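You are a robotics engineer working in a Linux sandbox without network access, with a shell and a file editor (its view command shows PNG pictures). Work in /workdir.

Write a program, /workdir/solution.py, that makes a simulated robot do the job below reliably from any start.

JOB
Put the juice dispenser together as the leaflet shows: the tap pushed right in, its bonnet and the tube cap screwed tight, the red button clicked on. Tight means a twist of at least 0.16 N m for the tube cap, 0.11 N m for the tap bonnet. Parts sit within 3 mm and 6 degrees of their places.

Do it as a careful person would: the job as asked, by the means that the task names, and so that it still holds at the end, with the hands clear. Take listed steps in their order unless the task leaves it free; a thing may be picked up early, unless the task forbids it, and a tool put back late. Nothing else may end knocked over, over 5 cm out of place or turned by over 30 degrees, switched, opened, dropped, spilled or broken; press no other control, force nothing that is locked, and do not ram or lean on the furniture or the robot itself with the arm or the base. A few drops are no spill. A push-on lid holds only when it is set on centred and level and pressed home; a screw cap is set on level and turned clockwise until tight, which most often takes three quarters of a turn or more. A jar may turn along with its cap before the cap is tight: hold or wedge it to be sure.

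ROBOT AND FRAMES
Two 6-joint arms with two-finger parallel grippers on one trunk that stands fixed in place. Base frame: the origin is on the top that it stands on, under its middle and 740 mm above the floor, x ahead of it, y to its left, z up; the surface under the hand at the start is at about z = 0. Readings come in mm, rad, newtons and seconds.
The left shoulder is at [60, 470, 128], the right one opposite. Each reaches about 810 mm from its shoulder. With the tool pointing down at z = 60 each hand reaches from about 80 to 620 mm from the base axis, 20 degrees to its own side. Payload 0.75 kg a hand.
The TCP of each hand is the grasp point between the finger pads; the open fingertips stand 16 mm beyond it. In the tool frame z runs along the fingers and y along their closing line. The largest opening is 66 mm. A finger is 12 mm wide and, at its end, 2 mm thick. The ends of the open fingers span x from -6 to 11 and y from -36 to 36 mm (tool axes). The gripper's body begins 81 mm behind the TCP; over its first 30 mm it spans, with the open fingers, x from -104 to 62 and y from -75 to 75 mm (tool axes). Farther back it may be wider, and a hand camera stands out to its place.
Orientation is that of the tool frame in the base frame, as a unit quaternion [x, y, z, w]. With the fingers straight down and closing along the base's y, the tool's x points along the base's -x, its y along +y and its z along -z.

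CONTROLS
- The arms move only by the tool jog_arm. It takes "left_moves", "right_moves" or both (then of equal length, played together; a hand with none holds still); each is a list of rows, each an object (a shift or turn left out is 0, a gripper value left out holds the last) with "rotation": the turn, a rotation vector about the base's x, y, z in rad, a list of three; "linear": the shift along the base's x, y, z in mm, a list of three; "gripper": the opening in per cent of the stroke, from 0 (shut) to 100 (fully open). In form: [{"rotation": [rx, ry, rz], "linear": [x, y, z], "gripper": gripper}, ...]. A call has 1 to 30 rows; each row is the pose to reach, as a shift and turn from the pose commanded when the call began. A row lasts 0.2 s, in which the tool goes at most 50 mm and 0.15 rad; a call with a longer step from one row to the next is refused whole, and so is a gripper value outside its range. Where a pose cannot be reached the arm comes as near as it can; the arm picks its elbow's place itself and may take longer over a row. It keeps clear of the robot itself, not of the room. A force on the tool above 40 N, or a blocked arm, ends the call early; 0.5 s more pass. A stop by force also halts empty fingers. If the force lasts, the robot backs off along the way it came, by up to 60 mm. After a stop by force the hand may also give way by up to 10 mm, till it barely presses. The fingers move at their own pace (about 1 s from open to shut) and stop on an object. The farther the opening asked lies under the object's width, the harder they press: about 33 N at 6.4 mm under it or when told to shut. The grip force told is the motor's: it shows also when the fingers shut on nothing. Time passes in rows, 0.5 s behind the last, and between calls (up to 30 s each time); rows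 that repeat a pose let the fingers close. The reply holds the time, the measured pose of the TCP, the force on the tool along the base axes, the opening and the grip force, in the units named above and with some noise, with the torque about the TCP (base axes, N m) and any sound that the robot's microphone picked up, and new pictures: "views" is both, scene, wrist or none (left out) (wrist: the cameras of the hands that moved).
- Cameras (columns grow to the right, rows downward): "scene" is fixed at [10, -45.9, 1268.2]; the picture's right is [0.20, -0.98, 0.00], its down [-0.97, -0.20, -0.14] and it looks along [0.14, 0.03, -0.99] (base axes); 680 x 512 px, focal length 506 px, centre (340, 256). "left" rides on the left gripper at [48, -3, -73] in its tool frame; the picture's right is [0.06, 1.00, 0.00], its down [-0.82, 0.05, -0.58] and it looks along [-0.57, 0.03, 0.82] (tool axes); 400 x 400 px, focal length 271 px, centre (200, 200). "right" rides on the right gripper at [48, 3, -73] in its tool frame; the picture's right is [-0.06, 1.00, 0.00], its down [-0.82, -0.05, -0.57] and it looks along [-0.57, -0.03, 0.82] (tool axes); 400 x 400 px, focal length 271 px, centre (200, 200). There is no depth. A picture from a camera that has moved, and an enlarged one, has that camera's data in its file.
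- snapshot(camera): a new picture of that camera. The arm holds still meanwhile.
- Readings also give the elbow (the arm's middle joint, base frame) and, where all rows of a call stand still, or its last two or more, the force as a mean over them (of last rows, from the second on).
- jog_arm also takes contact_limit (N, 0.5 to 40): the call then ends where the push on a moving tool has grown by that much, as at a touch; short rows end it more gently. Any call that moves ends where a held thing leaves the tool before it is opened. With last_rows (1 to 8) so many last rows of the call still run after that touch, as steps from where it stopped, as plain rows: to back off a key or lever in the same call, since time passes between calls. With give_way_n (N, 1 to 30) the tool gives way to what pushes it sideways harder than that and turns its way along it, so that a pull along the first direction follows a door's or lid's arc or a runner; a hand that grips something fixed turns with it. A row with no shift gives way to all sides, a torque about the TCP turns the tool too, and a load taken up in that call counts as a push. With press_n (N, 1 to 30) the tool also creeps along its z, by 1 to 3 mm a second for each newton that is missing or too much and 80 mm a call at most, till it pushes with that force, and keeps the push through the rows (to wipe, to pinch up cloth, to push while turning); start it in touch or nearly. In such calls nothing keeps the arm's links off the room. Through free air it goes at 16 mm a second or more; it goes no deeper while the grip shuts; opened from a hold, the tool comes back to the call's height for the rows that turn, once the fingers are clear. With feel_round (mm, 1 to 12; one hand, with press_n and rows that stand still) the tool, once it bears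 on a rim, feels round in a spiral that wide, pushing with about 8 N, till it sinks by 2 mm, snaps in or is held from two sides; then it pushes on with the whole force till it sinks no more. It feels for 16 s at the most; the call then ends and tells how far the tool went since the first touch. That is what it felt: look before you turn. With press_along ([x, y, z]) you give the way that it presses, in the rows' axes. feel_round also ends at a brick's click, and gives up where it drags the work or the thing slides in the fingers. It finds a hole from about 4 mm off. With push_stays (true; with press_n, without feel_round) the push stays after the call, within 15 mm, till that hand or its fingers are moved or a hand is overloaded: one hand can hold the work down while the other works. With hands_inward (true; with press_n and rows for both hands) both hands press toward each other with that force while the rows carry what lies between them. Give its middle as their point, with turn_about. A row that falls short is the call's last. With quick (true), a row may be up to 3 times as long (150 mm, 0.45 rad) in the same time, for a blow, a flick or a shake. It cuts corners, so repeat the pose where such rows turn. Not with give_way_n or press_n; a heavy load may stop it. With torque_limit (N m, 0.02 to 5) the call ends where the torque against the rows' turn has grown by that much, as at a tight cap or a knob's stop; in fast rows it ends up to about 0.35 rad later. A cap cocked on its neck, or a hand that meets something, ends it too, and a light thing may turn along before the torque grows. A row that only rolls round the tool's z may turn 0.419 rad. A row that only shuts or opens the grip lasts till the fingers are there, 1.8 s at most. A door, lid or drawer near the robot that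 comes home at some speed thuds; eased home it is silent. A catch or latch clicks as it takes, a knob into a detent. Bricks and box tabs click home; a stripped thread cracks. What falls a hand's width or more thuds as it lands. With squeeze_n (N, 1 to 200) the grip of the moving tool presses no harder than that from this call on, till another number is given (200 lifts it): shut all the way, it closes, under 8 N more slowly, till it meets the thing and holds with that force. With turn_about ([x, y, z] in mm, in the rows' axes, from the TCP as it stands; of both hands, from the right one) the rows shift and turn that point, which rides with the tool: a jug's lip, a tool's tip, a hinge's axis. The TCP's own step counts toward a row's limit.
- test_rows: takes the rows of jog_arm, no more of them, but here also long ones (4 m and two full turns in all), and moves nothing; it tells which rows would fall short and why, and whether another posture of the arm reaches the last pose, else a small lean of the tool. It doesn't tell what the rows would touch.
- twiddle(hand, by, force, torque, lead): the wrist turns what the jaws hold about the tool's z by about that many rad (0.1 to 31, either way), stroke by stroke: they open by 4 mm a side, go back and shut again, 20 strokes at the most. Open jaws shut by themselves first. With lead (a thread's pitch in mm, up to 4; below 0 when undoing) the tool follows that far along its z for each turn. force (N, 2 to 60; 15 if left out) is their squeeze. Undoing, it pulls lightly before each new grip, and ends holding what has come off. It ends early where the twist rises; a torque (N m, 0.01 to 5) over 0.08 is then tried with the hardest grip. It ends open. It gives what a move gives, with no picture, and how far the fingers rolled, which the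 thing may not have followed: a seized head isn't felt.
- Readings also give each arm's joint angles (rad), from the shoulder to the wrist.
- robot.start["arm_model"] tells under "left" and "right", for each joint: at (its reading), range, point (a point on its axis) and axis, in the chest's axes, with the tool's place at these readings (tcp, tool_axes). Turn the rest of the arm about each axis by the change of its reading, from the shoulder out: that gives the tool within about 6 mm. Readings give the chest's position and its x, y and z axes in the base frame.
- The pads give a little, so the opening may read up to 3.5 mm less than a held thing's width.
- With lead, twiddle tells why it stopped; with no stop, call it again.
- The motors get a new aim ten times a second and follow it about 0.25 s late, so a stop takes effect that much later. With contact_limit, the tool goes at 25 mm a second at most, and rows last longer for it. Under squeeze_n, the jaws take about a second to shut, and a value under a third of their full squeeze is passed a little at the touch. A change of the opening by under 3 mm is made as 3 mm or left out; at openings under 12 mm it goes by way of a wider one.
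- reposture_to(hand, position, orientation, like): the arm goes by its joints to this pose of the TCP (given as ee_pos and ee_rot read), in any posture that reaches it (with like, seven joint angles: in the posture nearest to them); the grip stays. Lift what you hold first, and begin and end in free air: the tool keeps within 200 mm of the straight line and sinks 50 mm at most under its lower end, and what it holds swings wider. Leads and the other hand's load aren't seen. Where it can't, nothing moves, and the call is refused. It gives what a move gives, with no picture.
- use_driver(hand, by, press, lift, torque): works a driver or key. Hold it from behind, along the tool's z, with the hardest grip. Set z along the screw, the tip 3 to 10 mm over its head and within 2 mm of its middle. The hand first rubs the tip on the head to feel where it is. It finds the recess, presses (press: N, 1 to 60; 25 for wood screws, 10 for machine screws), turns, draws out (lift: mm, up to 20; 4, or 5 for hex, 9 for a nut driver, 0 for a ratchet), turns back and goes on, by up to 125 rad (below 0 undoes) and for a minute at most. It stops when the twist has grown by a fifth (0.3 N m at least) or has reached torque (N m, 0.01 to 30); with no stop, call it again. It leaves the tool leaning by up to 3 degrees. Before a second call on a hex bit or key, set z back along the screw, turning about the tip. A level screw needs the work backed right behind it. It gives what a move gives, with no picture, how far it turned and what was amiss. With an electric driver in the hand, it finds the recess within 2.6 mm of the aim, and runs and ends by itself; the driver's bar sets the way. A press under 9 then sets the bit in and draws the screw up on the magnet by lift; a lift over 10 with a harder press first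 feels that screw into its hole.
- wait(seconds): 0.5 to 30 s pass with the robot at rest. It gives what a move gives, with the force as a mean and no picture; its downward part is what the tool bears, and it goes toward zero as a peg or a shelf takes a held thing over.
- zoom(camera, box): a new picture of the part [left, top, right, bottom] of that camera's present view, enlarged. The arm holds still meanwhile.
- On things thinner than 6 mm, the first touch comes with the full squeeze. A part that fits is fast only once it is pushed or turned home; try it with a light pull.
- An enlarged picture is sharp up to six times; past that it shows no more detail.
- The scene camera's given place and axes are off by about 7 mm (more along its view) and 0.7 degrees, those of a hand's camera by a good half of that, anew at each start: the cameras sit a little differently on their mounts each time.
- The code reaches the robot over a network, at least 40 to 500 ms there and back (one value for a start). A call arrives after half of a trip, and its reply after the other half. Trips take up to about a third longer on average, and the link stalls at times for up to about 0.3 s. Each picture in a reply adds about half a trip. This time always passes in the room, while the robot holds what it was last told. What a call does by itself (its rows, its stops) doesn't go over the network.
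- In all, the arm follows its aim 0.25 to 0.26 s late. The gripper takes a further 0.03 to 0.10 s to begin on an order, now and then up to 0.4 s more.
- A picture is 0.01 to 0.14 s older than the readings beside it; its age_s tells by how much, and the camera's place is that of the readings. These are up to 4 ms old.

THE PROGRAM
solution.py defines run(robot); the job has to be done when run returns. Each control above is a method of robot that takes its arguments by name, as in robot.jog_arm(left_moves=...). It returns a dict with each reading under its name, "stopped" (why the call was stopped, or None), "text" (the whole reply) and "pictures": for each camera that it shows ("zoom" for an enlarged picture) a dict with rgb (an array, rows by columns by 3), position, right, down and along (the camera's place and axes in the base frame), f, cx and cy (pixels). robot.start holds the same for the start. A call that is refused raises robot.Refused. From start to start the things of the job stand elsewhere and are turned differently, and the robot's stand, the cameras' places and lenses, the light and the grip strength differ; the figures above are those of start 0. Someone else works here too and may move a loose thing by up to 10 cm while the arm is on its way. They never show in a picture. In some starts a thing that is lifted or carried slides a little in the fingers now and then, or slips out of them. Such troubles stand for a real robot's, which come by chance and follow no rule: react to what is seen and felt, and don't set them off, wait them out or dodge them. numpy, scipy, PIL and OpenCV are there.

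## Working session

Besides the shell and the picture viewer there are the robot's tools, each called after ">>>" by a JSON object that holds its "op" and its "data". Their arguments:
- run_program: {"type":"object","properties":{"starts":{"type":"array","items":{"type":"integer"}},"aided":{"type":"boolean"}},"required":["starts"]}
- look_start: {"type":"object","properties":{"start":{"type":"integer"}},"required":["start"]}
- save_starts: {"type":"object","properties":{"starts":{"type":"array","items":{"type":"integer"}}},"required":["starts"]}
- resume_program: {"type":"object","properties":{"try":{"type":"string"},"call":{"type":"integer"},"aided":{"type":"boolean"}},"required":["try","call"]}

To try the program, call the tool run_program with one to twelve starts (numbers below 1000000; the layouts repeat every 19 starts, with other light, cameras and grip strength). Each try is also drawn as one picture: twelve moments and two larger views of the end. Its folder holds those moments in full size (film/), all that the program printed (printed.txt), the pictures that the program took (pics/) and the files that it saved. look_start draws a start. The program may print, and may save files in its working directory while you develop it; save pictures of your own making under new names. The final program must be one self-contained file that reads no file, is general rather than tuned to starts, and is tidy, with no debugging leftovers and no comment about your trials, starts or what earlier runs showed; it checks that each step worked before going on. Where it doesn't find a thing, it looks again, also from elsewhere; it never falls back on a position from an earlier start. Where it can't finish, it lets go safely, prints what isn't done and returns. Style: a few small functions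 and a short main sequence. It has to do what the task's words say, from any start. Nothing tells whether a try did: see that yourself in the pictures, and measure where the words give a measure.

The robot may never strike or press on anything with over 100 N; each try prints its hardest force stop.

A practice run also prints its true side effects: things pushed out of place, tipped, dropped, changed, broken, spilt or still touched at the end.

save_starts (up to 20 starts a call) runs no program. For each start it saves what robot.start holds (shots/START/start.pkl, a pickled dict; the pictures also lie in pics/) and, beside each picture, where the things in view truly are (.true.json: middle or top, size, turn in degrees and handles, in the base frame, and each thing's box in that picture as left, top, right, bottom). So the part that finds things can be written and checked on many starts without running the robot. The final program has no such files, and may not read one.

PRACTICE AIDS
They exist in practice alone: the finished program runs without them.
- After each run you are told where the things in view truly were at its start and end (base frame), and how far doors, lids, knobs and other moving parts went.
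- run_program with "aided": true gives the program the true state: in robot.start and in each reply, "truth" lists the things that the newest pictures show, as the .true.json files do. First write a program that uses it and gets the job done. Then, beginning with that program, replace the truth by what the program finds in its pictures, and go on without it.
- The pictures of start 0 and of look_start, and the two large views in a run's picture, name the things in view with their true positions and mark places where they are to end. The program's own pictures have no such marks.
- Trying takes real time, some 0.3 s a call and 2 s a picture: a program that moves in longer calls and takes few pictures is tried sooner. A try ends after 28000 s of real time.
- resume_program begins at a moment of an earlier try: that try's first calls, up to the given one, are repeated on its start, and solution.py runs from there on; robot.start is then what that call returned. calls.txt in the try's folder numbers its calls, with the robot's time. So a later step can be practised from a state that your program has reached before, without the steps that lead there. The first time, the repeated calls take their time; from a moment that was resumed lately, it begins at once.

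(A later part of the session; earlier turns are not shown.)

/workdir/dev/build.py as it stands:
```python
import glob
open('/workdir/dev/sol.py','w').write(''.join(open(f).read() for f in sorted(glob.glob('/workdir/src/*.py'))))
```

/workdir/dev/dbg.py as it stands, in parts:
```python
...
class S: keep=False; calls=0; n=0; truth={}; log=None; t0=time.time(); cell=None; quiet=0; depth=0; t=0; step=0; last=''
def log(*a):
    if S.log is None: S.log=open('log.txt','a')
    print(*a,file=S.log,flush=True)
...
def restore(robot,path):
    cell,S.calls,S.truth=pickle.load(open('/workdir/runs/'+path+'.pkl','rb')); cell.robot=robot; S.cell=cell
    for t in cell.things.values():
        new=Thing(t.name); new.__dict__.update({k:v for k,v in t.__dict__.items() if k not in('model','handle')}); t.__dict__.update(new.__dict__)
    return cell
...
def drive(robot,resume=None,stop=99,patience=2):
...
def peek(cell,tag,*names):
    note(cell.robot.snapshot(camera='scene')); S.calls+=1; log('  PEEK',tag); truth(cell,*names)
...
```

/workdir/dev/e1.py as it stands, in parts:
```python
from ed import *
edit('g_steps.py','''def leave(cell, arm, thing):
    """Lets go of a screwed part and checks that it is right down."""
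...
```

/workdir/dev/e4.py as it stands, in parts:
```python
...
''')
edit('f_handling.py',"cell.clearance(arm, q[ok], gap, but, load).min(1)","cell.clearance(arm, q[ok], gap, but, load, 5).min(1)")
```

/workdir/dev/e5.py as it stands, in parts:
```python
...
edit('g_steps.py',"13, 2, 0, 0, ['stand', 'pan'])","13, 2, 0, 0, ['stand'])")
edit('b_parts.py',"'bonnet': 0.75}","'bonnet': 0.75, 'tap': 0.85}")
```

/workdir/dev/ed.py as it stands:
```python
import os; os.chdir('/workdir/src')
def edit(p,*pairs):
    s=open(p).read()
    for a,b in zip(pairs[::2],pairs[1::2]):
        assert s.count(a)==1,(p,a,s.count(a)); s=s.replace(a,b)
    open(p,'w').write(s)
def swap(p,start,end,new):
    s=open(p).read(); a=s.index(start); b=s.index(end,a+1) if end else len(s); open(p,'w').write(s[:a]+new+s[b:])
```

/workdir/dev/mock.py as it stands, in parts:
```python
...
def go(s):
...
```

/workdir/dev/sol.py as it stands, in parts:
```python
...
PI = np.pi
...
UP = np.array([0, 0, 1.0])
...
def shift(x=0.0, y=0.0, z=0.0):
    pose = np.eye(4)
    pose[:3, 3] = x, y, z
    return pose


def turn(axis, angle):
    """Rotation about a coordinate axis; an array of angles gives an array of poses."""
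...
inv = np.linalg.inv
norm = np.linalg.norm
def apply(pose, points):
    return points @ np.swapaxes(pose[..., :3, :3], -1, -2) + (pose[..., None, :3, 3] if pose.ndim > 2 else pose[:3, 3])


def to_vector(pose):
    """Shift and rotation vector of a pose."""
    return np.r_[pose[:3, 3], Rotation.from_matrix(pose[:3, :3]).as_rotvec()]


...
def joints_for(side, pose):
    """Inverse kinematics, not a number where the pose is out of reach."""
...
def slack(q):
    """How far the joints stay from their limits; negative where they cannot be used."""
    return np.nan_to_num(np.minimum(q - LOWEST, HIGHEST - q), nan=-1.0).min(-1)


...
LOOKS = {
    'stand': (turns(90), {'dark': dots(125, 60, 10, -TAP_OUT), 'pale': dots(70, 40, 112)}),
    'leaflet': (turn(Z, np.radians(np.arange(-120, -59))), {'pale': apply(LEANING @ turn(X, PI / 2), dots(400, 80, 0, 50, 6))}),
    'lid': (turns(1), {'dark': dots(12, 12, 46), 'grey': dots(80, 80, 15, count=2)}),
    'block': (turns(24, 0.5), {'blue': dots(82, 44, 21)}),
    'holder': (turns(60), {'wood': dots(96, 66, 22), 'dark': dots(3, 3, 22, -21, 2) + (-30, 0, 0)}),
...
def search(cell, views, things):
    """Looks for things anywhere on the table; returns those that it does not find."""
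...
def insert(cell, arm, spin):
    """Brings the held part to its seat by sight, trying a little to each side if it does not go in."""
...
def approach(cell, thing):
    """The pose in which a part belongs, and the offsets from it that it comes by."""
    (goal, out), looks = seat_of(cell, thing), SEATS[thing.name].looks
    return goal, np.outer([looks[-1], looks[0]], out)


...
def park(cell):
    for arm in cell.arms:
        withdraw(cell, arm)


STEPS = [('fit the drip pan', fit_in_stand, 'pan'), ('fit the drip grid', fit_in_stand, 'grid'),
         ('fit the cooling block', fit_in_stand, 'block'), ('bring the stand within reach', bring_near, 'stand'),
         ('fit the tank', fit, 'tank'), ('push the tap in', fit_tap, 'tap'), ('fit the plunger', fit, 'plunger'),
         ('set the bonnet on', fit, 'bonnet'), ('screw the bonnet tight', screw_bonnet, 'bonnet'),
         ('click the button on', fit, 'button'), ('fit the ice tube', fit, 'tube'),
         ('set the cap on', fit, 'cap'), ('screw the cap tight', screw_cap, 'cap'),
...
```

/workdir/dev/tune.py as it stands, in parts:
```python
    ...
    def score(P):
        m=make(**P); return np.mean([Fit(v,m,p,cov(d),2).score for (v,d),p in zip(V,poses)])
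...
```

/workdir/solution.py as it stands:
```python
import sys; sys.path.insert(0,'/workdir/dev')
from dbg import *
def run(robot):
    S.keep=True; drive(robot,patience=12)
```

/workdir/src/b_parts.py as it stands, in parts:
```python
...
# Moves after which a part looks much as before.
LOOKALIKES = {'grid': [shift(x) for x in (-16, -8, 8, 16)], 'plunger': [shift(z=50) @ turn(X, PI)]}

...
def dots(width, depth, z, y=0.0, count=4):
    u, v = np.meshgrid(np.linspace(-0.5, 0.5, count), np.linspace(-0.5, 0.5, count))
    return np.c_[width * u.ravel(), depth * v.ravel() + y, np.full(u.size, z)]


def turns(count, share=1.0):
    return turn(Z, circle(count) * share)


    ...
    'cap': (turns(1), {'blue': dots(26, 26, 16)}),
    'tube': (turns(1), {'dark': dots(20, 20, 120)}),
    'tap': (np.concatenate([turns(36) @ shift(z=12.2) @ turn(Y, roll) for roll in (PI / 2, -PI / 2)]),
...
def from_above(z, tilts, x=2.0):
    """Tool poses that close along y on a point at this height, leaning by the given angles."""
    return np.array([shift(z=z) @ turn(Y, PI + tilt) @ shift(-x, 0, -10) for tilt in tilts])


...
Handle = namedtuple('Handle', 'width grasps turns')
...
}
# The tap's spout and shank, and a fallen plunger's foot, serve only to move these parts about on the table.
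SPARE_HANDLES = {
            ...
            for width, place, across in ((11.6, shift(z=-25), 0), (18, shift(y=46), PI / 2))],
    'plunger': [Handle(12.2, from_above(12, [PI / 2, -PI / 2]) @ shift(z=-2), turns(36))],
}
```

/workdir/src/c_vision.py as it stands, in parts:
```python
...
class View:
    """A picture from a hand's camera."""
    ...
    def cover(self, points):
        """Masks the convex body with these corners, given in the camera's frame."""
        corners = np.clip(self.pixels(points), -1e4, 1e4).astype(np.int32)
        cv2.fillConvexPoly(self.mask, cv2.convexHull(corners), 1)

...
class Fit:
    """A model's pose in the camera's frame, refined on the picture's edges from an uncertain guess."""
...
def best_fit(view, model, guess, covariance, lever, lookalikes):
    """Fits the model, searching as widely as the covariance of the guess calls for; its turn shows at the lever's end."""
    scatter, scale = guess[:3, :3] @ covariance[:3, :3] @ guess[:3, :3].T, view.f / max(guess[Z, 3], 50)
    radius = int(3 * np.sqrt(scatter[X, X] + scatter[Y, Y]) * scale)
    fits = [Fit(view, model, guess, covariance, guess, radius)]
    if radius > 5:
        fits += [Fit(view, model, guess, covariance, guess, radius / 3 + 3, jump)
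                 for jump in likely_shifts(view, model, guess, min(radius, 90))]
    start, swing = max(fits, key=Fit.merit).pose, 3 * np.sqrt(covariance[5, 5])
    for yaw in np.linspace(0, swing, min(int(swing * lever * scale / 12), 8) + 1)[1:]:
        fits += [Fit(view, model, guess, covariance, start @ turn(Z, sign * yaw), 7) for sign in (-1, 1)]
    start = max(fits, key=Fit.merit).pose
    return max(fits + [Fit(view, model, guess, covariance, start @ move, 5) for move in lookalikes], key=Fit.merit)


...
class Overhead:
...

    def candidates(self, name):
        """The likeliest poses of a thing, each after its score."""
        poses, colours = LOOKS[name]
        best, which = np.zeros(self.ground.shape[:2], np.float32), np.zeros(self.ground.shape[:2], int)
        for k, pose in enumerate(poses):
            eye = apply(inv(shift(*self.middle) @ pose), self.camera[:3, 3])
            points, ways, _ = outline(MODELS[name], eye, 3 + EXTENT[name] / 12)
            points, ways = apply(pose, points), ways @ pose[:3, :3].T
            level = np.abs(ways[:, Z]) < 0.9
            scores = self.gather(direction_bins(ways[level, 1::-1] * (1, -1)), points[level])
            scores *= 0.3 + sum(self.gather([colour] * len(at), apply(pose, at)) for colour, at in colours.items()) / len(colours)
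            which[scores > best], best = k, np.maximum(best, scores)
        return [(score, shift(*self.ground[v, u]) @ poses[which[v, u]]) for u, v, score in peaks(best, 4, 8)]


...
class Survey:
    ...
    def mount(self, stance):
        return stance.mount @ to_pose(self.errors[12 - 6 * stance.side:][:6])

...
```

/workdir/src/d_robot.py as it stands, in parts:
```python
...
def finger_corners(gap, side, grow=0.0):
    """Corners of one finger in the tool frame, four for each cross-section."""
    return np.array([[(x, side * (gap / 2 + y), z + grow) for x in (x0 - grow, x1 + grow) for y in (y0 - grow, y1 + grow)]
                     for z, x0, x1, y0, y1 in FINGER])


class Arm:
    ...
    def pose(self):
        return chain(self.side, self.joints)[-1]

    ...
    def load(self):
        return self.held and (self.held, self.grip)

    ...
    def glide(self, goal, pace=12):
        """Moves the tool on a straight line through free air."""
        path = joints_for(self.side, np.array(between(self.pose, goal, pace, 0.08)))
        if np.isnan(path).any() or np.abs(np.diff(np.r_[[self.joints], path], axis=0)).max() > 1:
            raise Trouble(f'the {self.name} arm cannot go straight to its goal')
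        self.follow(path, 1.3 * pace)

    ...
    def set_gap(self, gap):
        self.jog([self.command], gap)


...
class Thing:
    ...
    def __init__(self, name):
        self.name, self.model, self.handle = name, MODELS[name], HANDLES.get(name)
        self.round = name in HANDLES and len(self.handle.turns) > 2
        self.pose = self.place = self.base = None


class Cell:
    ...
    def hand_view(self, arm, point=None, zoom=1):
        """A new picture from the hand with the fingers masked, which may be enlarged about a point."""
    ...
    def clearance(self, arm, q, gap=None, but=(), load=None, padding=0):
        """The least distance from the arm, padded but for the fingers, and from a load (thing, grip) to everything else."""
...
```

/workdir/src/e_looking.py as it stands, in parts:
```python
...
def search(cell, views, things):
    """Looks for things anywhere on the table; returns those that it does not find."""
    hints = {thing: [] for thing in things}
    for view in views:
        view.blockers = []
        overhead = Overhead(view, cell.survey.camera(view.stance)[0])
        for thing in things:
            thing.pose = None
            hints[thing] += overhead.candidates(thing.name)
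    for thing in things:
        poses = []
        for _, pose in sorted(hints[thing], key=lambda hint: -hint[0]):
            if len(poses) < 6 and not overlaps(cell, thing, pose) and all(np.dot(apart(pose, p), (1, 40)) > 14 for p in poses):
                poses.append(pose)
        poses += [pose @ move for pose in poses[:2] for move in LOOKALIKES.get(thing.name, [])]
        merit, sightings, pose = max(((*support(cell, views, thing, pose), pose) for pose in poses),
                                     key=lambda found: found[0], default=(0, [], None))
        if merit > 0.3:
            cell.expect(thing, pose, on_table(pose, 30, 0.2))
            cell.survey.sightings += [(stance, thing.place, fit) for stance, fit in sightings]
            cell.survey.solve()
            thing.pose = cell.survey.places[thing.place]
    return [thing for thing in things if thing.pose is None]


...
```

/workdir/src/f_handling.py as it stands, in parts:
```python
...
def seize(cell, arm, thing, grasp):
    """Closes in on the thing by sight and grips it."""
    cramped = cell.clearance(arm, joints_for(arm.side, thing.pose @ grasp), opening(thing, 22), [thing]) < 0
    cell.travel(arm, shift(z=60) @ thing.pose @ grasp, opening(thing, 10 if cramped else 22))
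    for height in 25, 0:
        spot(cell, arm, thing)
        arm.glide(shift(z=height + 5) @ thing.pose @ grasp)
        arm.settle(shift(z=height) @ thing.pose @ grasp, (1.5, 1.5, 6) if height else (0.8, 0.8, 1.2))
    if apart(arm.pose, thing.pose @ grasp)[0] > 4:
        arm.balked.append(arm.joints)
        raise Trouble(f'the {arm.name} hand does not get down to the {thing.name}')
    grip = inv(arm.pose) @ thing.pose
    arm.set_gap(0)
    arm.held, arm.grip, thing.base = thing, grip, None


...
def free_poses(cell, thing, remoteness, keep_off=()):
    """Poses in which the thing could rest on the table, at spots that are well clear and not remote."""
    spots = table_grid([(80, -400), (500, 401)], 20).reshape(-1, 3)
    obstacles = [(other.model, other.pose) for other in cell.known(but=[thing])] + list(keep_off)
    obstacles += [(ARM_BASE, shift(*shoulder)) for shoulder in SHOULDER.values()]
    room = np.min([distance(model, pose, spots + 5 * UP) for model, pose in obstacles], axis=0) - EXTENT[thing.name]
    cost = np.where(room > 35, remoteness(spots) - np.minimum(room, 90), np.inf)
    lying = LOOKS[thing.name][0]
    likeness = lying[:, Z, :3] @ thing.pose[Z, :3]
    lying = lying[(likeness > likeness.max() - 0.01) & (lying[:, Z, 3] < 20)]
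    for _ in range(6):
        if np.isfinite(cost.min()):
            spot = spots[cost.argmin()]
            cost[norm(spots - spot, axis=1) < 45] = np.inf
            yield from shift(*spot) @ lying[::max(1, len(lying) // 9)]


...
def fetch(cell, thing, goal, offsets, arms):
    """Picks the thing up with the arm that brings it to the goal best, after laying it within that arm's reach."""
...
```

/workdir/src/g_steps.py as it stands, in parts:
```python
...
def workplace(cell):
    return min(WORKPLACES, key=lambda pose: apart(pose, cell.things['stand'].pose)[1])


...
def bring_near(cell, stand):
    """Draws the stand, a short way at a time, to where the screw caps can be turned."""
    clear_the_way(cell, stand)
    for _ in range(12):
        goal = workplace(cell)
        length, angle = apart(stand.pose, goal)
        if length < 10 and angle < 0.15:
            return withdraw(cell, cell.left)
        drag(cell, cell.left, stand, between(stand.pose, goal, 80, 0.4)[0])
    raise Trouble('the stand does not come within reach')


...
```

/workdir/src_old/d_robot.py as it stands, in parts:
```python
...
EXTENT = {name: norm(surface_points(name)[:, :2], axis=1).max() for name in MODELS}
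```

```bash
cd /workdir/dev; cat > /tmp/e.py <<'E'
from ed import *
edit('g_steps.py',"    for _ in range(12):\n        goal = workplace(cell)","    for _ in range(25):\n        goal = workplace(cell)")
edit('b_parts.py',"'tube': (turns(1), {'dark': dots(20, 20, 120)}),","'tube': (np.r_[turns(1), turns(36) @ shift(-60, 0, 20) @ turn(Y, PI / 2)], {'dark': dots(20, 20, 120)}),",
"LOOKALIKES = {'grid': [shift(x) for x in (-16, -8, 8, 16)], 'plunger': [shift(z=50) @ turn(X, PI)]}",
"LOOKALIKES = {'grid': [shift(x) for x in (-16, -8, 8, 16)], 'plunger': [shift(z=50) @ turn(X, PI)],\n              'tube': [shift(z=120) @ turn(X, PI)]}",
"# The tap's spout and shank, and a fallen plunger's foot, serve only to move these parts about on the table.","# These grasps serve only to move the tap and a fallen plunger about on the table, and to stand a fallen tube up.",
"@ shift(z=-2), turns(36))],\n}","@ shift(z=-2), turns(36))],\n    'tube': [Handle(40, from_above(70, np.radians([35, -35, 45, -45, 55, -55])), turns(36))],\n}")
edit('f_handling.py',"likeness = lying[:, Z, :3] @ thing.pose[Z, :3]","likeness = lying[:, Z, :3] @ (thing.pose[Z, :3] + 2 * UP)")
E
PYTHONPATH=. python3 /tmp/e.py; python3 build.py; grep -ln "search(" t*.py; cat t27.py | head -40; cat ../runs/085_start111/pics/008_left.json; grep -n "EXTENT" ../src/*.py
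```

```text
t13.py
t14.py
t9.py
import mock
from mock import *
# fallen plunger: can it be brought to the tap?
for s in map(int,sys.argv[1:]):
    steps=sol.STEPS[:]; mock.STEPS=steps[:6]; c=go(s); T=c.things; rg=np.random.default_rng(s)
    for k in range(8):
        z=rg.choice([6.1,28.1]); p=T['holder'].pose@shift(35,-21)@(shift(-15,8) if z>10 else shift(50,-30)); 
        T['plunger'].pose=p@turn(Z,k*PI/4)@shift(-25,0,z)@turn(Y,PI/2); T['plunger'].base=None
        t=time.time(); pl=best_carry(c,T['plunger'],T['plunger'].pose,*approach(c,T['plunger']),[c.right])
        print(z,'dir %4.0f'%np.degrees(np.arctan2(*T['plunger'].pose[1::-1,2])),'cost %.1f'%pl.cost,'tilt %.0f'%np.degrees(np.arccos(-pl.grasp[2,2])),'tool z',(T['plunger'].pose@pl.grasp)[:3,2],'y',(T['plunger'].pose@pl.grasp)[:3,1],'%.1fs'%(time.time()-t))
{"position": [153.8, 368.7, 448.8], "right": [0.6737, 0.7389, 0.0009], "down": [0.5989, -0.5468, 0.5851], "along": [0.4328, -0.3936, -0.811], "f": 271.0, "cx": 200.0, "cy": 200.0, "age_s": 0.034}../src/b_parts.py:55:EXTENT = {name: norm(points[:, :2], axis=1).max() for name, points in SURFACE.items()}
../src/c_vision.py:226:            points, ways, _ = outline(MODELS[name], eye, 3 + EXTENT[name] / 12)
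../src/d_robot.py:291:        return best_fit(view, thing.model, guess, covariance, 0 if thing.round else EXTENT[thing.name],
../src/d_robot.py:333:            near = norm(centres[..., :2] - thing.pose[:2, 3], axis=-1) - radii < EXTENT[thing.name] + 40
../src/e_looking.py:59:    small, seen = EXTENT[things[-1].name] < 60, 0
../src/f_handling.py:119:    room = np.min([distance(model, pose, spots + 5 * UP) for model, pose in obstacles], axis=0) - EXTENT[thing.name]
```

```bash
cd /workdir/dev; cat > /tmp/e.py <<'E'
from ed import *
edit('d_robot.py',"            near = norm(centres[..., :2] - thing.pose[:2, 3], axis=-1) - radii < EXTENT[thing.name] + 40\n",
"            extent = EXTENT[thing.name] + 120 * norm(thing.pose[:2, Z])\n            near = norm(centres[..., :2] - thing.pose[:2, 3], axis=-1) - radii < extent + 40\n")
edit('c_vision.py',"""    return max(fits + [Fit(view, model, guess, covariance, start @ move, 5) for move in lookalikes], key=Fit.merit)""",
"""    fits += [Fit(view, model, guess, covariance, start @ move, 5) for move in lookalikes
             if (to_vector(move) ** 2 < 100 * np.diag(covariance)).all()]
    return max(fits, key=Fit.merit)""")
E
PYTHONPATH=. python3 /tmp/e.py; python3 build.py
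cat > rv.py <<'E'
import json,glob,types
from dbg import *
def views_from(run,cell,lo,hi):
    out=[]
    for f in sorted(glob.glob('/workdir/runs/%s/pics/*.json'%run)):
        n,side=f.split('/')[-1][:-5].split('_')[:2]
        if not lo<=int(n)<=hi or side not in('left','right'): continue
        arm=getattr(cell,side); p=json.load(open(f)); p['rgb']=cv2.imread(f[:-4]+'png')[...,::-1]
        u,_,v=np.linalg.svd(np.c_[p['right'],p['down'],p['along']]); cam=shift(*p['position']); cam[:3,:3]=u@v
        a=types.SimpleNamespace(side=arm.side,reading=cam@inv(arm.lens.stance.mount)); a.q=joints_for(arm.side,a.reading)
        view=View(p,a); mount=cell.survey.mount(view.stance)
        for s in -1,1:
            c=apply(inv(mount),finger_corners(66,s,1.2))
            for x,y in zip(c[:8],c[1:]): view.cover(np.r_[x,y])
        out.append(view)
    return out
if __name__=='__main__':
    for d in sorted(glob.glob('/workdir/runs/%s*/ck0.pkl'%sys.argv[1])):
        run=d.split('/')[-2]; cell=restore(None,run+'/ck0'); views=views_from(run,cell,1,200)[:12]; t=cell.things[sys.argv[2]]; old=t.pose; t0=time.time()
        res=[]; sp=sol.support
        def sup(c,v,th,pose):
            r=sp(c,v,th,pose); res.append('%.2f%s'%(r[0],'U' if pose[2,2]>.5 else 'D' if pose[2,2]<-.5 else 'L')); return r
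        sol.support=sup; search(cell,views,[t]); sol.support=sp
        print(run,t.pose is not None and (t.pose-old)[:3,3],*res,'%.0fs'%(time.time()-t0),flush=True)
E
export OMP_NUM_THREADS=1; (timeout 550 python3 rv.py "08" tube > /tmp/o1 2>&1 &  timeout 550 python3 rv.py "07[578]" tube > /tmp/o2 2>&1; wait); cat /tmp/o1 /tmp/o2
```

```text
080_start102 [ 0.3  0.1 -0. ] 0.78U 0.00L 0.23U 0.42L 0.00L 0.01L 0.24D 0.00L 3s
080_start103 [0.7 0.3 0.1] 0.68U 0.21U 0.13U 0.20U 0.00L 0.42L 0.23D 0.06D 3s
080_start105 [-0.1 -0.1  0. ] 0.76U 0.14U 0.11U 0.00L 0.00L 0.22U 0.48D 0.06D 3s
080_start108 [ 0.1 -0.   0. ] 0.75U 0.06L 0.12U 0.15U 0.15U 0.35L 0.23D 0.05L 3s
085_start109 [-0.   0.1  0. ] 0.81U 0.30U 0.27U 0.40L 0.23U 0.27U 0.58D 0.16D 3s
085_start110 [-0.   0.2 -0. ] 0.79U 0.04L 0.02U 0.36L 0.00L 0.00L 0.35D 0.07L 3s
085_start111 [ 0.4 -0.4 -0.1] 0.72U 0.24L 0.21U 0.19U 0.21U 0.04U 0.21D 0.06L 3s
085_start112 [-0.1  0.1 -0. ] 0.68U 0.00L 0.17U 0.16U 0.00L 0.19U 0.24D 0.00L 3s
075_start76 [ 0.3 -0.3  0. ] 0.71U 0.06L 0.00L 0.00L 0.21L 0.03L 0.37D 0.08L 3s
075_start81 [-0.  -0.2 -0. ] 0.81U 0.00L 0.00L 0.32L 0.40L 0.08L 0.28D 0.00L 3s
075_start87 [0.2 0.  0. ] 0.60U 0.19U 0.23U 0.16U 0.19U 0.49L 0.20D 0.06D 3s
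075_start88 [ 0.3 -0.2  0. ] 0.55U 0.20U 0.05L 0.02L 0.51L 0.00L 0.37D 0.04D 3s
077_start78 [ 0.2 -0.3  0.1] 0.67U 0.19U 0.22U 0.25U 0.11U 0.03L 0.40D 0.05D 3s
077_start80 [-0.1 -0.1  0. ] 0.75U 0.23U 0.23U 0.27U 0.20L 0.00L 0.31D 0.06D 3s
077_start81 [-0.1 -0.  -0. ] 0.81U 0.00L 0.00L 0.33L 0.40L 0.16U 0.27D 0.00L 3s
077_start88 [ 0.3 -0.2  0. ] 0.58U 0.19U 0.05L 0.02L 0.50L 0.00L 0.34D 0.04D 4s
078_start78 [ 0.2 -0.4  0.1] 0.67U 0.17U 0.22U 0.25U 0.13U 0.03L 0.39D 0.04D 3s
078_start79 [-0.1  0.2  0. ] 0.67U 0.20U 0.17U 0.19U 0.26U 0.08L 0.41D 0.17D 4s
078_start82 [0.1 0.  0. ] 0.76U 0.21U 0.17U 0.23U 0.19L 0.14U 0.37D 0.06D 4s
```

```bash
cd /workdir/dev; cat > /tmp/e.py <<'E'
from ed import *
edit('c_vision.py','''    def candidates(self, name):
        """The likeliest poses of a thing, each after its score."""
        poses, colours = LOOKS[name]
''','''    def candidates(self, name, lifted):
        """The likeliest poses of a thing, each after its score; one that has been lifted may have fallen over."""
        poses, colours = LOOKS[name]
        poses = poses[lifted | (poses[:, Z, Z] > poses[:, Z, Z].max() - 0.5)]
''')
edit('e_looking.py',"overhead.candidates(thing.name)","overhead.candidates(thing.name, thing.lifted)")
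edit('d_robot.py',"        self.pose = self.place = self.base = None\n","        self.pose = self.place = self.base = None\n        self.lifted = False\n")
edit('f_handling.py',"arm.held, arm.grip, thing.base = thing, grip, None","arm.held, arm.grip, thing.base, thing.lifted = thing, grip, None, True")
E
PYTHONPATH=. python3 /tmp/e.py; python3 build.py
cat >> dbg.py <<'E'
def topple_once(name):
    ch=sol.check_hold; done=[]
    def check_hold(cell,view,arm):
        if arm.held.name==name and not done:
            done.append(1)
            for a in .45,-.45:
                g=arm.pose@turn(Y,a)
                if slack(joints_for(arm.side,g))>0 and cell.clearance(arm,joints_for(arm.side,g),load=arm.load)>5: arm.glide(g); break
            arm.set_gap(arm.gap+20); arm.glide(shift(z=20)@arm.pose); arm.set_gap(0); view=cell.hand_view(arm); log('DROPPED'); peek(cell,'',name)
        return ch(cell,view,arm)
    sol.check_hold=check_hold
E
cat > t31.py <<'E'
import mock
from mock import *
for s in map(int,sys.argv[1:]):
    steps=sol.STEPS[:]; mock.STEPS=steps[:6]; c=go(s); T=c.things; t=T['tube']; p0=t.pose
    for k in range(6):
        t.pose=shift(*p0[:2,3])@turn(Z,k*PI/3)@shift(-60,0,20)@turn(Y,PI/2); t.base=None
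        t0=time.time()
        try:
            pl=sol.fetch(c,t,*approach(c,t),c.arms); print('ok',k,pl.arm.name,'%.0fs'%(time.time()-t0)); pl.arm.held=None; park(c)
        except Trouble as e: print(k,e)
E
cat mock.py | head -60; OMP_NUM_THREADS=1 timeout 550 python3 t31.py 1 5
```

```text
import sys,pickle,time,traceback,json
import numpy as np, sol
from sol import *
from dbg import tpose,vec
from lay import layout

np.set_printoptions(precision=1,suppress=True,linewidth=200)
class Robot:
    class Refused(Exception): pass
    def __init__(s): s.start=pickle.load(open('/workdir/shots/0/start.pkl','rb'))
OUT=[]; ROOM=[99,'']
def jog(self,poses,gap=None):
    q=joints_for(self.side,poses[-1])
    if np.isnan(q).any(): OUT.append('[unreachable]'); return False
    self.reading=self.command=poses[-1]; self.q=q; self.force=np.zeros(3)
    if gap is not None: self.gap=gap or max(0,self.cell.things[CUR[0]].handle.width-1.5 if CUR[0] in HANDLES and self.side==CUR[1] else 0)
    if self.held: self.held.pose=self.pose@self.grip
    return True
CUR=['',1]
sol.lags=lambda side,q: (0,0)
Arm.jog=jog
def toread(a,goal): return chain(a.side,joints_for(a.side,goal)-a.cell.survey.offsets(a.side))[-1]
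def push(self,goal,way,force,beyond=4,step=3): self.jog([toread(self,goal)]); self.cell.snapped=True
Arm.push=push
def bear(self,last,goal,force=None): self.jog([toread(self,goal)]); self.n=getattr(self,'n',0)+1
Arm.bear=bear
Arm.twist=lambda self: .3 if self.n%40>35 else 0
Cell.hand_view=lambda self,arm,point=None,zoom=2: arm.lens
Cell.sight=lambda self,view,thing,least=0: True
Cell.sight_held=lambda self,view,arm,least=0: True
def wrapf(name,f):
    g=getattr(sol,name)
    def h(*a,**k): f(*a,**k); return g(*a,**k)
    setattr(sol,name,h)
def onpick(cell,arm,thing,grasp):
    CUR[:]=thing.name,arm.side; P=thing.pose@grasp
    OUT.append('%s:%s lean %d'%(thing.name,arm.name[0],round(np.degrees(np.arccos(min(1,-P[2,2]))))))
wrapf('pick',onpick)
wrapf('put_down',lambda c,a,p: OUT.append('->(%d,%d)'%tuple(p[:2,3])))
wrapf('enter',lambda c,a,s,d: OUT.append('q6 %d sl %.2f rm %.0f'%(np.degrees(a.q[5]),slack(a.q),c.clearance(a,joints_for(a.side,tool_over(c,a,s,0)),but=[a.held],padding=15)+15)))
wrapf('drag',lambda c,a,s,g: (OUT.append('d'),CUR.__setitem__(0,'')))
def onregrip(c,a,t,tool): CUR[:]=t.name,a.side
wrapf('regrip',onregrip)
fr=sol.free_rolls
def free_rolls(c,a,t,g):
    r=fr(c,a,t,g); m='rolls %d..%d'%tuple(np.degrees(r[[0,-1],5]))
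    if OUT[-1]!=m: OUT.append(m)
    return r
sol.free_rolls=free_rolls
wrapf('square_up',lambda c,t: sol.push_home(c,t))
vp=sol.viewpoints
def viewpoints(c,a,p,d,n,r):
    qs=vp(c,a,p,d,n,r)
    if a.other.held or len(qs)<n:
        e=[(chain(a.side,q)[-1]@shift(*HAND_CAMERA))[:3,3]-p for q in qs]; OUT.append('eye '+' '.join('(%d,%d)'%tuple(np.degrees(np.arctan2(v[:2],v[2]))) for v in e))
    return qs
sol.viewpoints=viewpoints
def go(s):
    c=Cell(Robot()); D=layout(s%19); T=c.things; T['clutter'].pose=None
    for n in D: c.expect(T[n],tpose(D[n]),spread(1,1,.01,.01))
1 41s pan:r lean 0 ->(140,-160) grid:l lean 0 ->(240,360) d d d pan:r lean 32 q6 -8 sl 0.18 rm 10 | grid:l lean 16 ->(480,40) grid:l lean 32 q6 -10 sl 0.19 rm 9 | block:l lean 8 q6 -31 sl 0.43 rm 22 | | tank:l lean 16 eye (0,-51) (-51,-35) (-28,-7) q6 140 sl 0.45 rm 55 | tap:r lean 16 ->(100,-80) tap:l lean 8 eye (14,-42) (-47,-43) (-27,-5) q6 -73 sl 0.30 rm 24 |
ok 0 left 8s
ok 1 left 8s
ok 2 left 10s
ok 3 right 0s
ok 4 right 0s
ok 5 right 0s
5 43s pan:l lean 0 ->(80,220) d d d pan:l lean 32 q6 -10 sl 0.23 rm 10 | grid:l lean 8 ->(420,40) grid:l lean 32 q6 -10 sl 0.19 rm 9 | block:l lean 0 q6 -29 sl 0.58 rm 22 | | tank:l lean 8 eye (3,-45) (-37,-49) (46,-28) q6 -23 sl 0.42 rm 28 | tap:r lean 0 ->(100,-80) tap:l lean 8 eye (10,-36) (-10,-47) (-25,-2) q6 -73 sl 0.30 rm 24 |
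ok 0 left 7s
ok 1 left 0s
ok 2 left 10s
ok 3 right 1s
ok 4 right 0s
ok 5 left 10s
```

```bash
cd /workdir/dev; cat > full.py <<'E'
import sys; sys.path.insert(0,'/workdir/dev')
from dbg import *
def run(robot):
    if int(robot.start['left_ee_pos'][0]*10)%4: topple_once('tube')
    S.keep=True; drive(robot,patience=12)
E
cp full.py ../solution.py; df -h /workdir | tail -1
```

```text
/dev/vda        252G  9.2G   72G  12% /
```

>>> {"op": "run_program", "data": {"starts": [113,114,115,117], "aided": true}}

```text
start 113: the program ran to its end; ended at 2393 s after 1373 calls; force stops 0; side effects: none; picture: runs/086_start113/film.png
truly, at the start (base frame, mm): dispenser stand middle [379.0, -7.0, 74.0], turned -73.0 degrees; drip pan middle [177.0, -2.0, 8.0], turned 97.0 degrees; drip grid middle [309.0, 251.0, 11.0], turned 103.0 degrees; cooling block middle [166.0, 259.0, 11.0], turned 102.0 degrees; juice tank middle [459.0, 344.0, 60.0], turned 61.0 degrees; tap body middle [246.0, -453.0, 12.0], turned -28.0 degrees; valve plunger middle [249.0, -290.0, 35.0], turned -90.0 degrees; ice tube middle [430.0, -182.0, 60.0], turned -71.0 degrees; tank lid middle [412.0, -371.0, 24.0], turned 177.0 degrees; tap bonnet middle [81.0, -177.0, 8.0], turned -112.0 degrees; tap button middle [174.0, -338.0, 8.0], turned -50.0 degrees; tube cap middle [358.0, -209.0, 8.0], turned 92.0 degrees; tap holder middle [270.0, -255.0, 14.0], turned -90.0 degrees; leaflet middle [629.0, -280.0, 133.0], turned -90.0 degrees
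truly, at the end (base frame, mm): dispenser stand middle [205.0, 55.0, 74.0], turned -86.0 degrees; drip pan middle [126.0, 48.0, 14.0], turned 94.0 degrees; drip grid middle [127.0, 47.0, 21.0], turned -86.0 degrees; cooling block middle [249.0, 59.0, 123.0], turned 94.0 degrees; juice tank middle [237.0, 56.0, 195.0], turned -87.0 degrees; tap body middle [148.0, 51.0, 150.0], turned -87.0 degrees; ice tube middle [249.0, 57.0, 199.0], turned 65.0 degrees; tank lid middle [248.0, 56.0, 272.0], turned 30.0 degrees; tap bonnet middle [126.0, 50.0, 174.0], turned 36.0 degrees; tap button middle [125.0, 50.0, 196.0], turned 133.0 degrees; tube cap middle [249.0, 57.0, 255.0], turned 107.0 degrees
tube: the tube is not properly in the hand

start 114: the program ran to its end; ended at 2167 s after 1209 calls; force stops 0; side effects: none; picture: runs/086_start114/film.png
truly, at the start (base frame, mm): dispenser stand middle [343.0, -10.0, 74.0], turned 88.0 degrees; drip pan middle [176.0, 210.0, 8.0], turned 147.0 degrees; drip grid middle [243.0, 354.0, 11.0], turned 5.0 degrees; cooling block middle [270.0, 510.0, 11.0], turned -48.0 degrees; juice tank middle [421.0, 207.0, 60.0], turned -122.0 degrees; tap body middle [290.0, -359.0, 12.0], turned 2.0 degrees; valve plunger middle [185.0, -282.0, 35.0], turned -72.0 degrees; ice tube middle [451.0, -146.0, 60.0], turned 159.0 degrees; tank lid middle [442.0, -293.0, 24.0], turned -85.0 degrees; tap bonnet middle [121.0, 9.0, 8.0], turned -121.0 degrees; tube cap middle [308.0, -145.0, 8.0], turned -84.0 degrees; tap holder middle [194.0, -242.0, 14.0], turned -72.0 degrees; leaflet middle [629.0, -338.0, 133.0], turned -91.0 degrees
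truly, at the end (base frame, mm): dispenser stand middle [239.0, 60.0, 74.0], turned 91.0 degrees; drip pan middle [316.0, 63.0, 14.0], turned 92.0 degrees; drip grid middle [315.0, 63.0, 21.0], turned 92.0 degrees; cooling block middle [194.0, 60.0, 123.0], turned -89.0 degrees; juice tank middle [205.0, 58.0, 195.0], turned 91.0 degrees; tap body middle [294.0, 59.0, 150.0], turned 91.0 degrees; ice tube middle [194.0, 58.0, 199.0], turned -151.0 degrees; tank lid middle [193.0, 58.0, 272.0], turned 115.0 degrees; tap bonnet middle [316.0, 60.0, 174.0], turned -7.0 degrees; tap button middle [317.0, 60.0, 196.0], turned -69.0 degrees; tube cap middle [194.0, 58.0, 255.0], turned -73.0 degrees
button: the button is not where it was
tube: the tube is not properly in the hand

start 115: the program ran to its end; ended at 2706 s after 1323 calls; force stops 0; side effects: none; picture: runs/086_start115/film.png
truly, at the start (base frame, mm): dispenser stand middle [365.0, -35.0, 74.0], turned -77.0 degrees; drip pan middle [178.0, -92.0, 8.0], turned -72.0 degrees; drip grid middle [167.0, 119.0, 11.0], turned 57.0 degrees; cooling block middle [127.0, 285.0, 11.0], turned 170.0 degrees; juice tank middle [380.0, 291.0, 60.0], turned 95.0 degrees; tap body middle [178.0, -371.0, 12.0], turned 89.0 degrees; valve plunger middle [249.0, -340.0, 35.0], turned -90.0 degrees; ice tube middle [410.0, -193.0, 60.0], turned -65.0 degrees; tank lid middle [418.0, -359.0, 24.0], turned 101.0 degrees; tap bonnet middle [278.0, -176.0, 8.0], turned -70.0 degrees; tap button middle [98.0, -336.0, 8.0], turned -157.0 degrees; tube cap middle [340.0, -190.0, 8.0], turned -90.0 degrees; tap holder middle [270.0, -305.0, 14.0], turned -90.0 degrees; leaflet middle [624.0,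 -321.0, 133.0], turned -90.0 degrees
truly, at the end (base frame, mm): dispenser stand middle [212.0, 56.0, 74.0], turned -93.0 degrees; drip pan middle [133.0, 60.0, 14.0], turned 87.0 degrees; drip grid middle [132.0, 61.0, 21.0], turned -93.0 degrees; cooling block middle [256.0, 55.0, 123.0], turned 87.0 degrees; juice tank middle [246.0, 53.0, 195.0], turned -93.0 degrees; tap body middle [156.0, 59.0, 150.0], turned -93.0 degrees; ice tube middle [257.0, 53.0, 199.0], turned -150.0 degrees; tank lid middle [256.0, 52.0, 272.0], turned -117.0 degrees; tap bonnet middle [134.0, 60.0, 174.0], turned 43.0 degrees; tap button middle [133.0, 61.0, 196.0], turned 1.0 degrees; tube cap middle [257.0, 53.0, 255.0], turned -160.0 degrees
pan: the grid is not where it was
tube: the tube is not properly in the hand
lid: stopped in row 3 (right hand): the held thing left the tool; the commanded pose is now the measured one

start 117: the program ran to its end; ended at 2491 s after 1376 calls; force stops 0; side effects: none; picture: runs/086_start117/film.png
truly, at the start (base frame, mm): dispenser stand middle [339.0, 7.0, 74.0], turned 96.0 degrees; drip pan middle [345.0, 457.0, 8.0], turned 34.0 degrees; drip grid middle [269.0, 258.0, 11.0], turned 147.0 degrees; cooling block middle [218.0, 457.0, 11.0], turned 135.0 degrees; juice tank middle [517.0, 222.0, 60.0], turned 47.0 degrees; tap body middle [86.0, -99.0, 12.0], turned -109.0 degrees; valve plunger middle [247.0, -249.0, 35.0], turned -85.0 degrees; ice tube middle [440.0, -158.0, 60.0], turned -175.0 degrees; tank lid middle [396.0, -374.0, 24.0], turned -4.0 degrees; tap bonnet middle [170.0, -171.0, 8.0], turned -52.0 degrees; tap button middle [153.0, -333.0, 8.0], turned 81.0 degrees; tube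 cap middle [387.0, -258.0, 8.0], turned -176.0 degrees; tap holder middle [265.0, -213.0, 14.0], turned -85.0 degrees; leaflet middle [629.0, -250.0, 133.0], turned -90.0 degrees
truly, at the end (base frame, mm): dispenser stand middle [235.0, 54.0, 74.0], turned 87.0 degrees; drip pan middle [313.0, 50.0, 14.0], turned 86.0 degrees; drip grid middle [312.0, 50.0, 21.0], turned -94.0 degrees; cooling block middle [192.0, 55.0, 123.0], turned 87.0 degrees; juice tank middle [201.0, 55.0, 195.0], turned 86.0 degrees; tap body middle [290.0, 49.0, 150.0], turned 86.0 degrees; ice tube middle [190.0, 55.0, 199.0], turned 147.0 degrees; tank lid middle [189.0, 55.0, 272.0], turned -138.0 degrees; tap bonnet middle [313.0, 47.0, 174.0], turned 83.0 degrees; tap button middle [314.0, 47.0, 196.0], turned -74.0 degrees; tube cap middle [190.0, 55.0, 255.0], turned -152.0 degrees
block: the block does not go in
tube: the tube is not properly in the hand
```

```bash
cd /workdir/dev; ./sm 086 20; grep -h -A2 "DROPPED" ../runs/086*/log.txt | grep TRUTH | cut -c1-100; ./lg 086_start117 "STEP 2" "STEP 3" | grep -v "^ \[" | cut -c1-150 | head -70
```

```text
## 086_start113 END #1373 t2393 real 2763
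 1   s10 XXXX pick raised: the tube is not properly in the hand 
## 086_start114 END #1209 t2167 real 2465
 1   s9 XXXX pick raised: the button is not where it was 
 1   s10 XXXX pick raised: the tube is not properly in the hand 
## 086_start115 END #1323 t2706 real 2985
 1   s0 XXXX pick raised: the grid is not where it was 
 1   s10 XXXX pick raised: the tube is not properly in the hand 
 1   s14   !! #1237 STOP: stopped in row 3 (right hand): the held thing left the tool; the commanded pose is now the me
 1   s14 XXXX insert raised: stopped in row 3 (right hand): the held thing left the tool; the commanded pose is now the measured one 
## 086_start117 END #1376 t2491 real 2826
 1   s1 enter False
 9   s2 enter False
 1   s2 XXXX insert raised: the block does not go in 
 1   s10 XXXX pick raised: the tube is not properly in the hand 
  TRUTH tube [405.0, -141.0, 20.0] yaw -150.0 tilt 90 [-3.0, 43.0] in seat [ 206.5  145.1 -179.     
  TRUTH tube [475.0, -174.0, 20.0] yaw -137.0 tilt 90 [-6.0, 46.0] in seat [-234.  -280.3 -179.     
  TRUTH tube [436.0, -238.0, 20.0] yaw -149.0 tilt 90 [-1.0, 41.0] in seat [ 276.9  200.5 -179.     
  TRUTH tube [470.0, -196.0, 20.0] yaw -137.0 tilt 90 [-8.0, 48.0] in seat [-232.7 -296.2 -179.     
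=== STEP 2 fit the cooling block #163 t382
> fit block #163 t382
-> fetch block #163 t382
--> pick left block #163 t382
 fit 40 rest ok l block score 0.83 n 120 sur 0.7 moved [-0.5 -0.7 -0.6 0. -0. 0.1] vs truth [4.1 0.7 -0.6 0.1 -0. -0.3]
 fit 41 rest ok l block score 0.88 n 150 sur 0.7 moved [-0.2 0. -0.4 0.1 -0.1 0. ] vs truth [3.9 0.7 -0.9 0.2 -0.1 -0.2]
 fit 42 held ok l block score 0.52 n 144 sur 4.0 moved [-7.6 3.3 -2.1 0.2 7.6 -1.1] vs truth [-1.3 3.5 -3.4 0.3 7. -0. ]
-> insert left #172 t395
 fit 43 held ok l block score 0.79 n 142 sur 4.1 moved [0.9 -2.7 2.2 0.2 10.6 0.2] vs truth [-5.7 -2.9 -1.4 -0.6 10.5 0.6]
 fit 44 rest ok l stand score 0.65 n 182 sur 0.8 moved [-0. -0.2 0.2 0.2 -0. -0. ] vs truth [4.2 2.6 0.5 0.3 -0. -0.3]
 fit 45 held ok l block score 0.89 n 142 sur 1.3 moved [-0.3 0.1 0.9 -0.1 2.5 -0.2] vs truth [-4.1 -2.3 -1.6 -0.4 2.4 0.3]
 fit 46 rest ok l stand score 0.59 n 116 sur 0.7 moved [-0.2 -0.2 -0.2 0. 0.1 -0. ] vs truth [4.1 2.6 0.1 0.2 0.1 -0.3]
--> enter left #179 t410
--< enter False
 fit 47 held ok l block score 0.92 n 141 sur 0.5 moved [-0.4 -0.1 0.2 -0. 0.9 0.2] vs truth [-3.5 -2.6 -1. -0.4 0.5 -0.2]
 fit 48 rest ok l stand score 0.55 n 118 sur 0.2 moved [0.2 0. -0.1 0. -0. -0. ] vs truth [4.4 2.8 0.2 0.2 -0. -0.2]
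--> enter left #197 t431
--< enter False
 fit 49 held ok l block score 0.88 n 143 sur 0.6 moved [0.3 0.4 0.1 0. -0.5 0. ] vs truth [-3.8 -2. -0.6 -0.7 -0.8 0.4]
 fit 50 rest ok l stand score 0.62 n 193 sur 0.9 moved [0.3 -0.1 -0. 0.1 -0. 0.2] vs truth [4.5 2.7 0.3 0.3 -0.1 -0.1]
--> enter left #208 t444
--< enter False
 fit 51 held ok l block score 0.92 n 142 sur 0.8 moved [-0.2 -0.6 0. -0. 0. 0. ] vs truth [-4.1 -2.7 -0.9 -0.7 -0.2 -0.3]
 fit 52 rest ok l stand score 0.61 n 209 sur 0.9 moved [0.3 0.2 -0. 0.1 -0. 0.2] vs truth [4.5 3. 0.3 0.3 -0. -0.1]
--> enter left #225 t464
--< enter False
 fit 53 held ok l block score 0.92 n 142 sur 0.8 moved [-0.2 0.5 -0.2 -0. -0. -0.1] vs truth [-3.8 -1.9 -0.9 -0.5 -0.1 -0.3]
 fit 54 rest ok l stand score 0.61 n 207 sur 1.0 moved [0.4 -0.2 -0.2 0.1 -0. 0.2] vs truth [4.6 2.7 0.1 0.3 -0. -0.1]
--> enter left #245 t486
--< enter False
 fit 55 held ok l block score 0.92 n 142 sur 0.3 moved [0.2 -0.2 0.1 0. -0.1 0.1] vs truth [-3.6 -2.8 -0.7 -0.7 -0.2 -0.3]
 fit 56 rest ok l stand score 0.62 n 206 sur 0.9 moved [0.3 -0. -0.2 0.1 -0. 0.2] vs truth [4.5 2.8 0.1 0.3 -0. -0.1]
--> enter left #258 t502
--< enter False
 fit 57 held ok l block score 0.92 n 143 sur 0.3 moved [-0.1 -0.2 -0.2 0. 0.1 -0. ] vs truth [-3.4 -2.3 -0.1 -0.7 -0.2 -0.2]
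 fit 58 rest ok l stand score 0.62 n 205 sur 0.8 moved [0.4 0. -0.1 0.1 -0. 0.1] vs truth [4.6 2.8 0.2 0.3 -0. -0.1]
--> enter left #275 t521
--< enter False
 fit 59 held ok l block score 0.92 n 141 sur 0.3 moved [-0. 0.1 0. -0. 0.6 -0. ] vs truth [-3.8 -2.4 -1. -0.7 0.6 -0.3]
 fit 60 rest ok l stand score 0.62 n 208 sur 0.9 moved [0.2 0.1 -0.1 0.1 0. 0.2] vs truth [4.4 2.9 0.2 0.3 -0. -0.1]
--> enter left #293 t542
--< enter False
 fit 61 held ok l block score 0.92 n 141 sur 0.4 moved [0. -0.1 0.4 -0. 0.3 0.1] vs truth [-4. -2.3 -0.5 -0.7 0. 0.5]
 fit 62 rest ok l stand score 0.60 n 210 sur 0.8 moved [0.2 0.1 0.1 0.1 -0. 0.1] vs truth [4.4 2.9 0.3 0.3 -0. -0.1]
--> enter left #312 t564
--< enter False
XXXX insert raised: the block does not go in ['insert']
> recover #340 t594
-> lay_by left #345 t604
--> put_down left #345 t604
 fit 63 held ok l block score 0.92 n 141 sur 0.7 moved [0.2 0.3 -0.4 -0. -0.4 -0.1] vs truth [3.2 1.8 -1.6 -0.3 -0.3 -0.3]
---> release left #352 t616
 fit 64 rest ok l block score 0.83 n 130 sur 0.9 moved [0.7 0.2 -0.7 0. -0.1 0.3] vs truth [3.1 2.3 -0.6 0. -0.1 0.3]
 fit 65 rest ok l stand score 0.75 n 492 sur 1.1 moved [0.3 0.3 -0.2 0.2 0.3 -0.2] vs truth [3.7 3.3 0.2 0.4 0.3 -0.3]
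 fit 66 rest ok l stand score 0.78 n 519 sur 1.9 moved [-0.7 -0.3 0.8 -0.5 0. 0.1] vs truth [3.2 2.9 0.9 -0.2 0.1 -0.1]
 fit 67 rest ok l block score 0.87 n 195 sur 0.7 moved [0.9 -0.3 -1.3 -1. -1.4 -0.5] vs truth [4. 2. -2. -1. -1.5 -0.2]
 fit 68 rest ok l block score 0.78 n 179 sur 2.5 moved [-0.5 0.1 1.1 0.2 0.9 0.6] vs truth [3.4 2.1 -0.9 -0.8 -0.6 0.3]
 fit 69 rest ok l block score 0.84 n 195 sur 3.1 moved [0.4 -0.2 0.2 1. 0.8 0.2] vs truth [4. 2. -1. 0.1 0. 0.4]
=== STEP 2 fit the cooling block #375 t686
> fit block #375 t686
-> fetch block #375 t686
--> pick left block #375 t686
 fit 70 rest ok l block score 0.90 n 112 sur 0.5 moved [0.3 -0.1 0. 0. 0.2 0.1] vs truth [4.1 2. -0.8 -0.1 -0.1 0.4]
 fit 71 rest ok l block score 0.92 n 127 sur 0.4 moved [-0.4 0.1 -0.2 0.1 -0.1 0. ] vs truth [3.7 2.1 -1. 0. -0.1 0.4]
 fit 72 held ok l block score 0.97 n 120 sur 1.2 moved [-0.7 -0.2 0.5 0.3 -0.1 -0.2] vs truth [3.2 1.7 -1.2 -0.1 -0.8 0.5]
-> insert left #386 t701
 fit 73 held ok l block score 0.86 n 120 sur 1.1 moved [-0.2 0.3 0.4 0.4 0.1 -0.1] vs truth [3.2 2.9 -1.5 0.3 -0.2 -0.1]
 fit 74 rest ok l stand score 0.69 n 183 sur 0.5 moved [-0. -0.3 0. 0.1 -0.1 0. ] vs truth [3.5 2.8 0.3 0.2 0. -0.2]
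 fit 75 held ok l block score 0.89 n 120 sur 0.5 moved [0.2 0. 0.3 -0. 0.1 0.2] vs truth [3.5 2.7 -0.8 0.1 -0.1 -0.2]
 fit 76 rest ok l stand score 0.67 n 192 sur 0.5 moved [-0. -0. 0.3 0.1 -0.1 -0. ] vs truth [3.5 2.9 0.6 0.3 0. -0.2]
```

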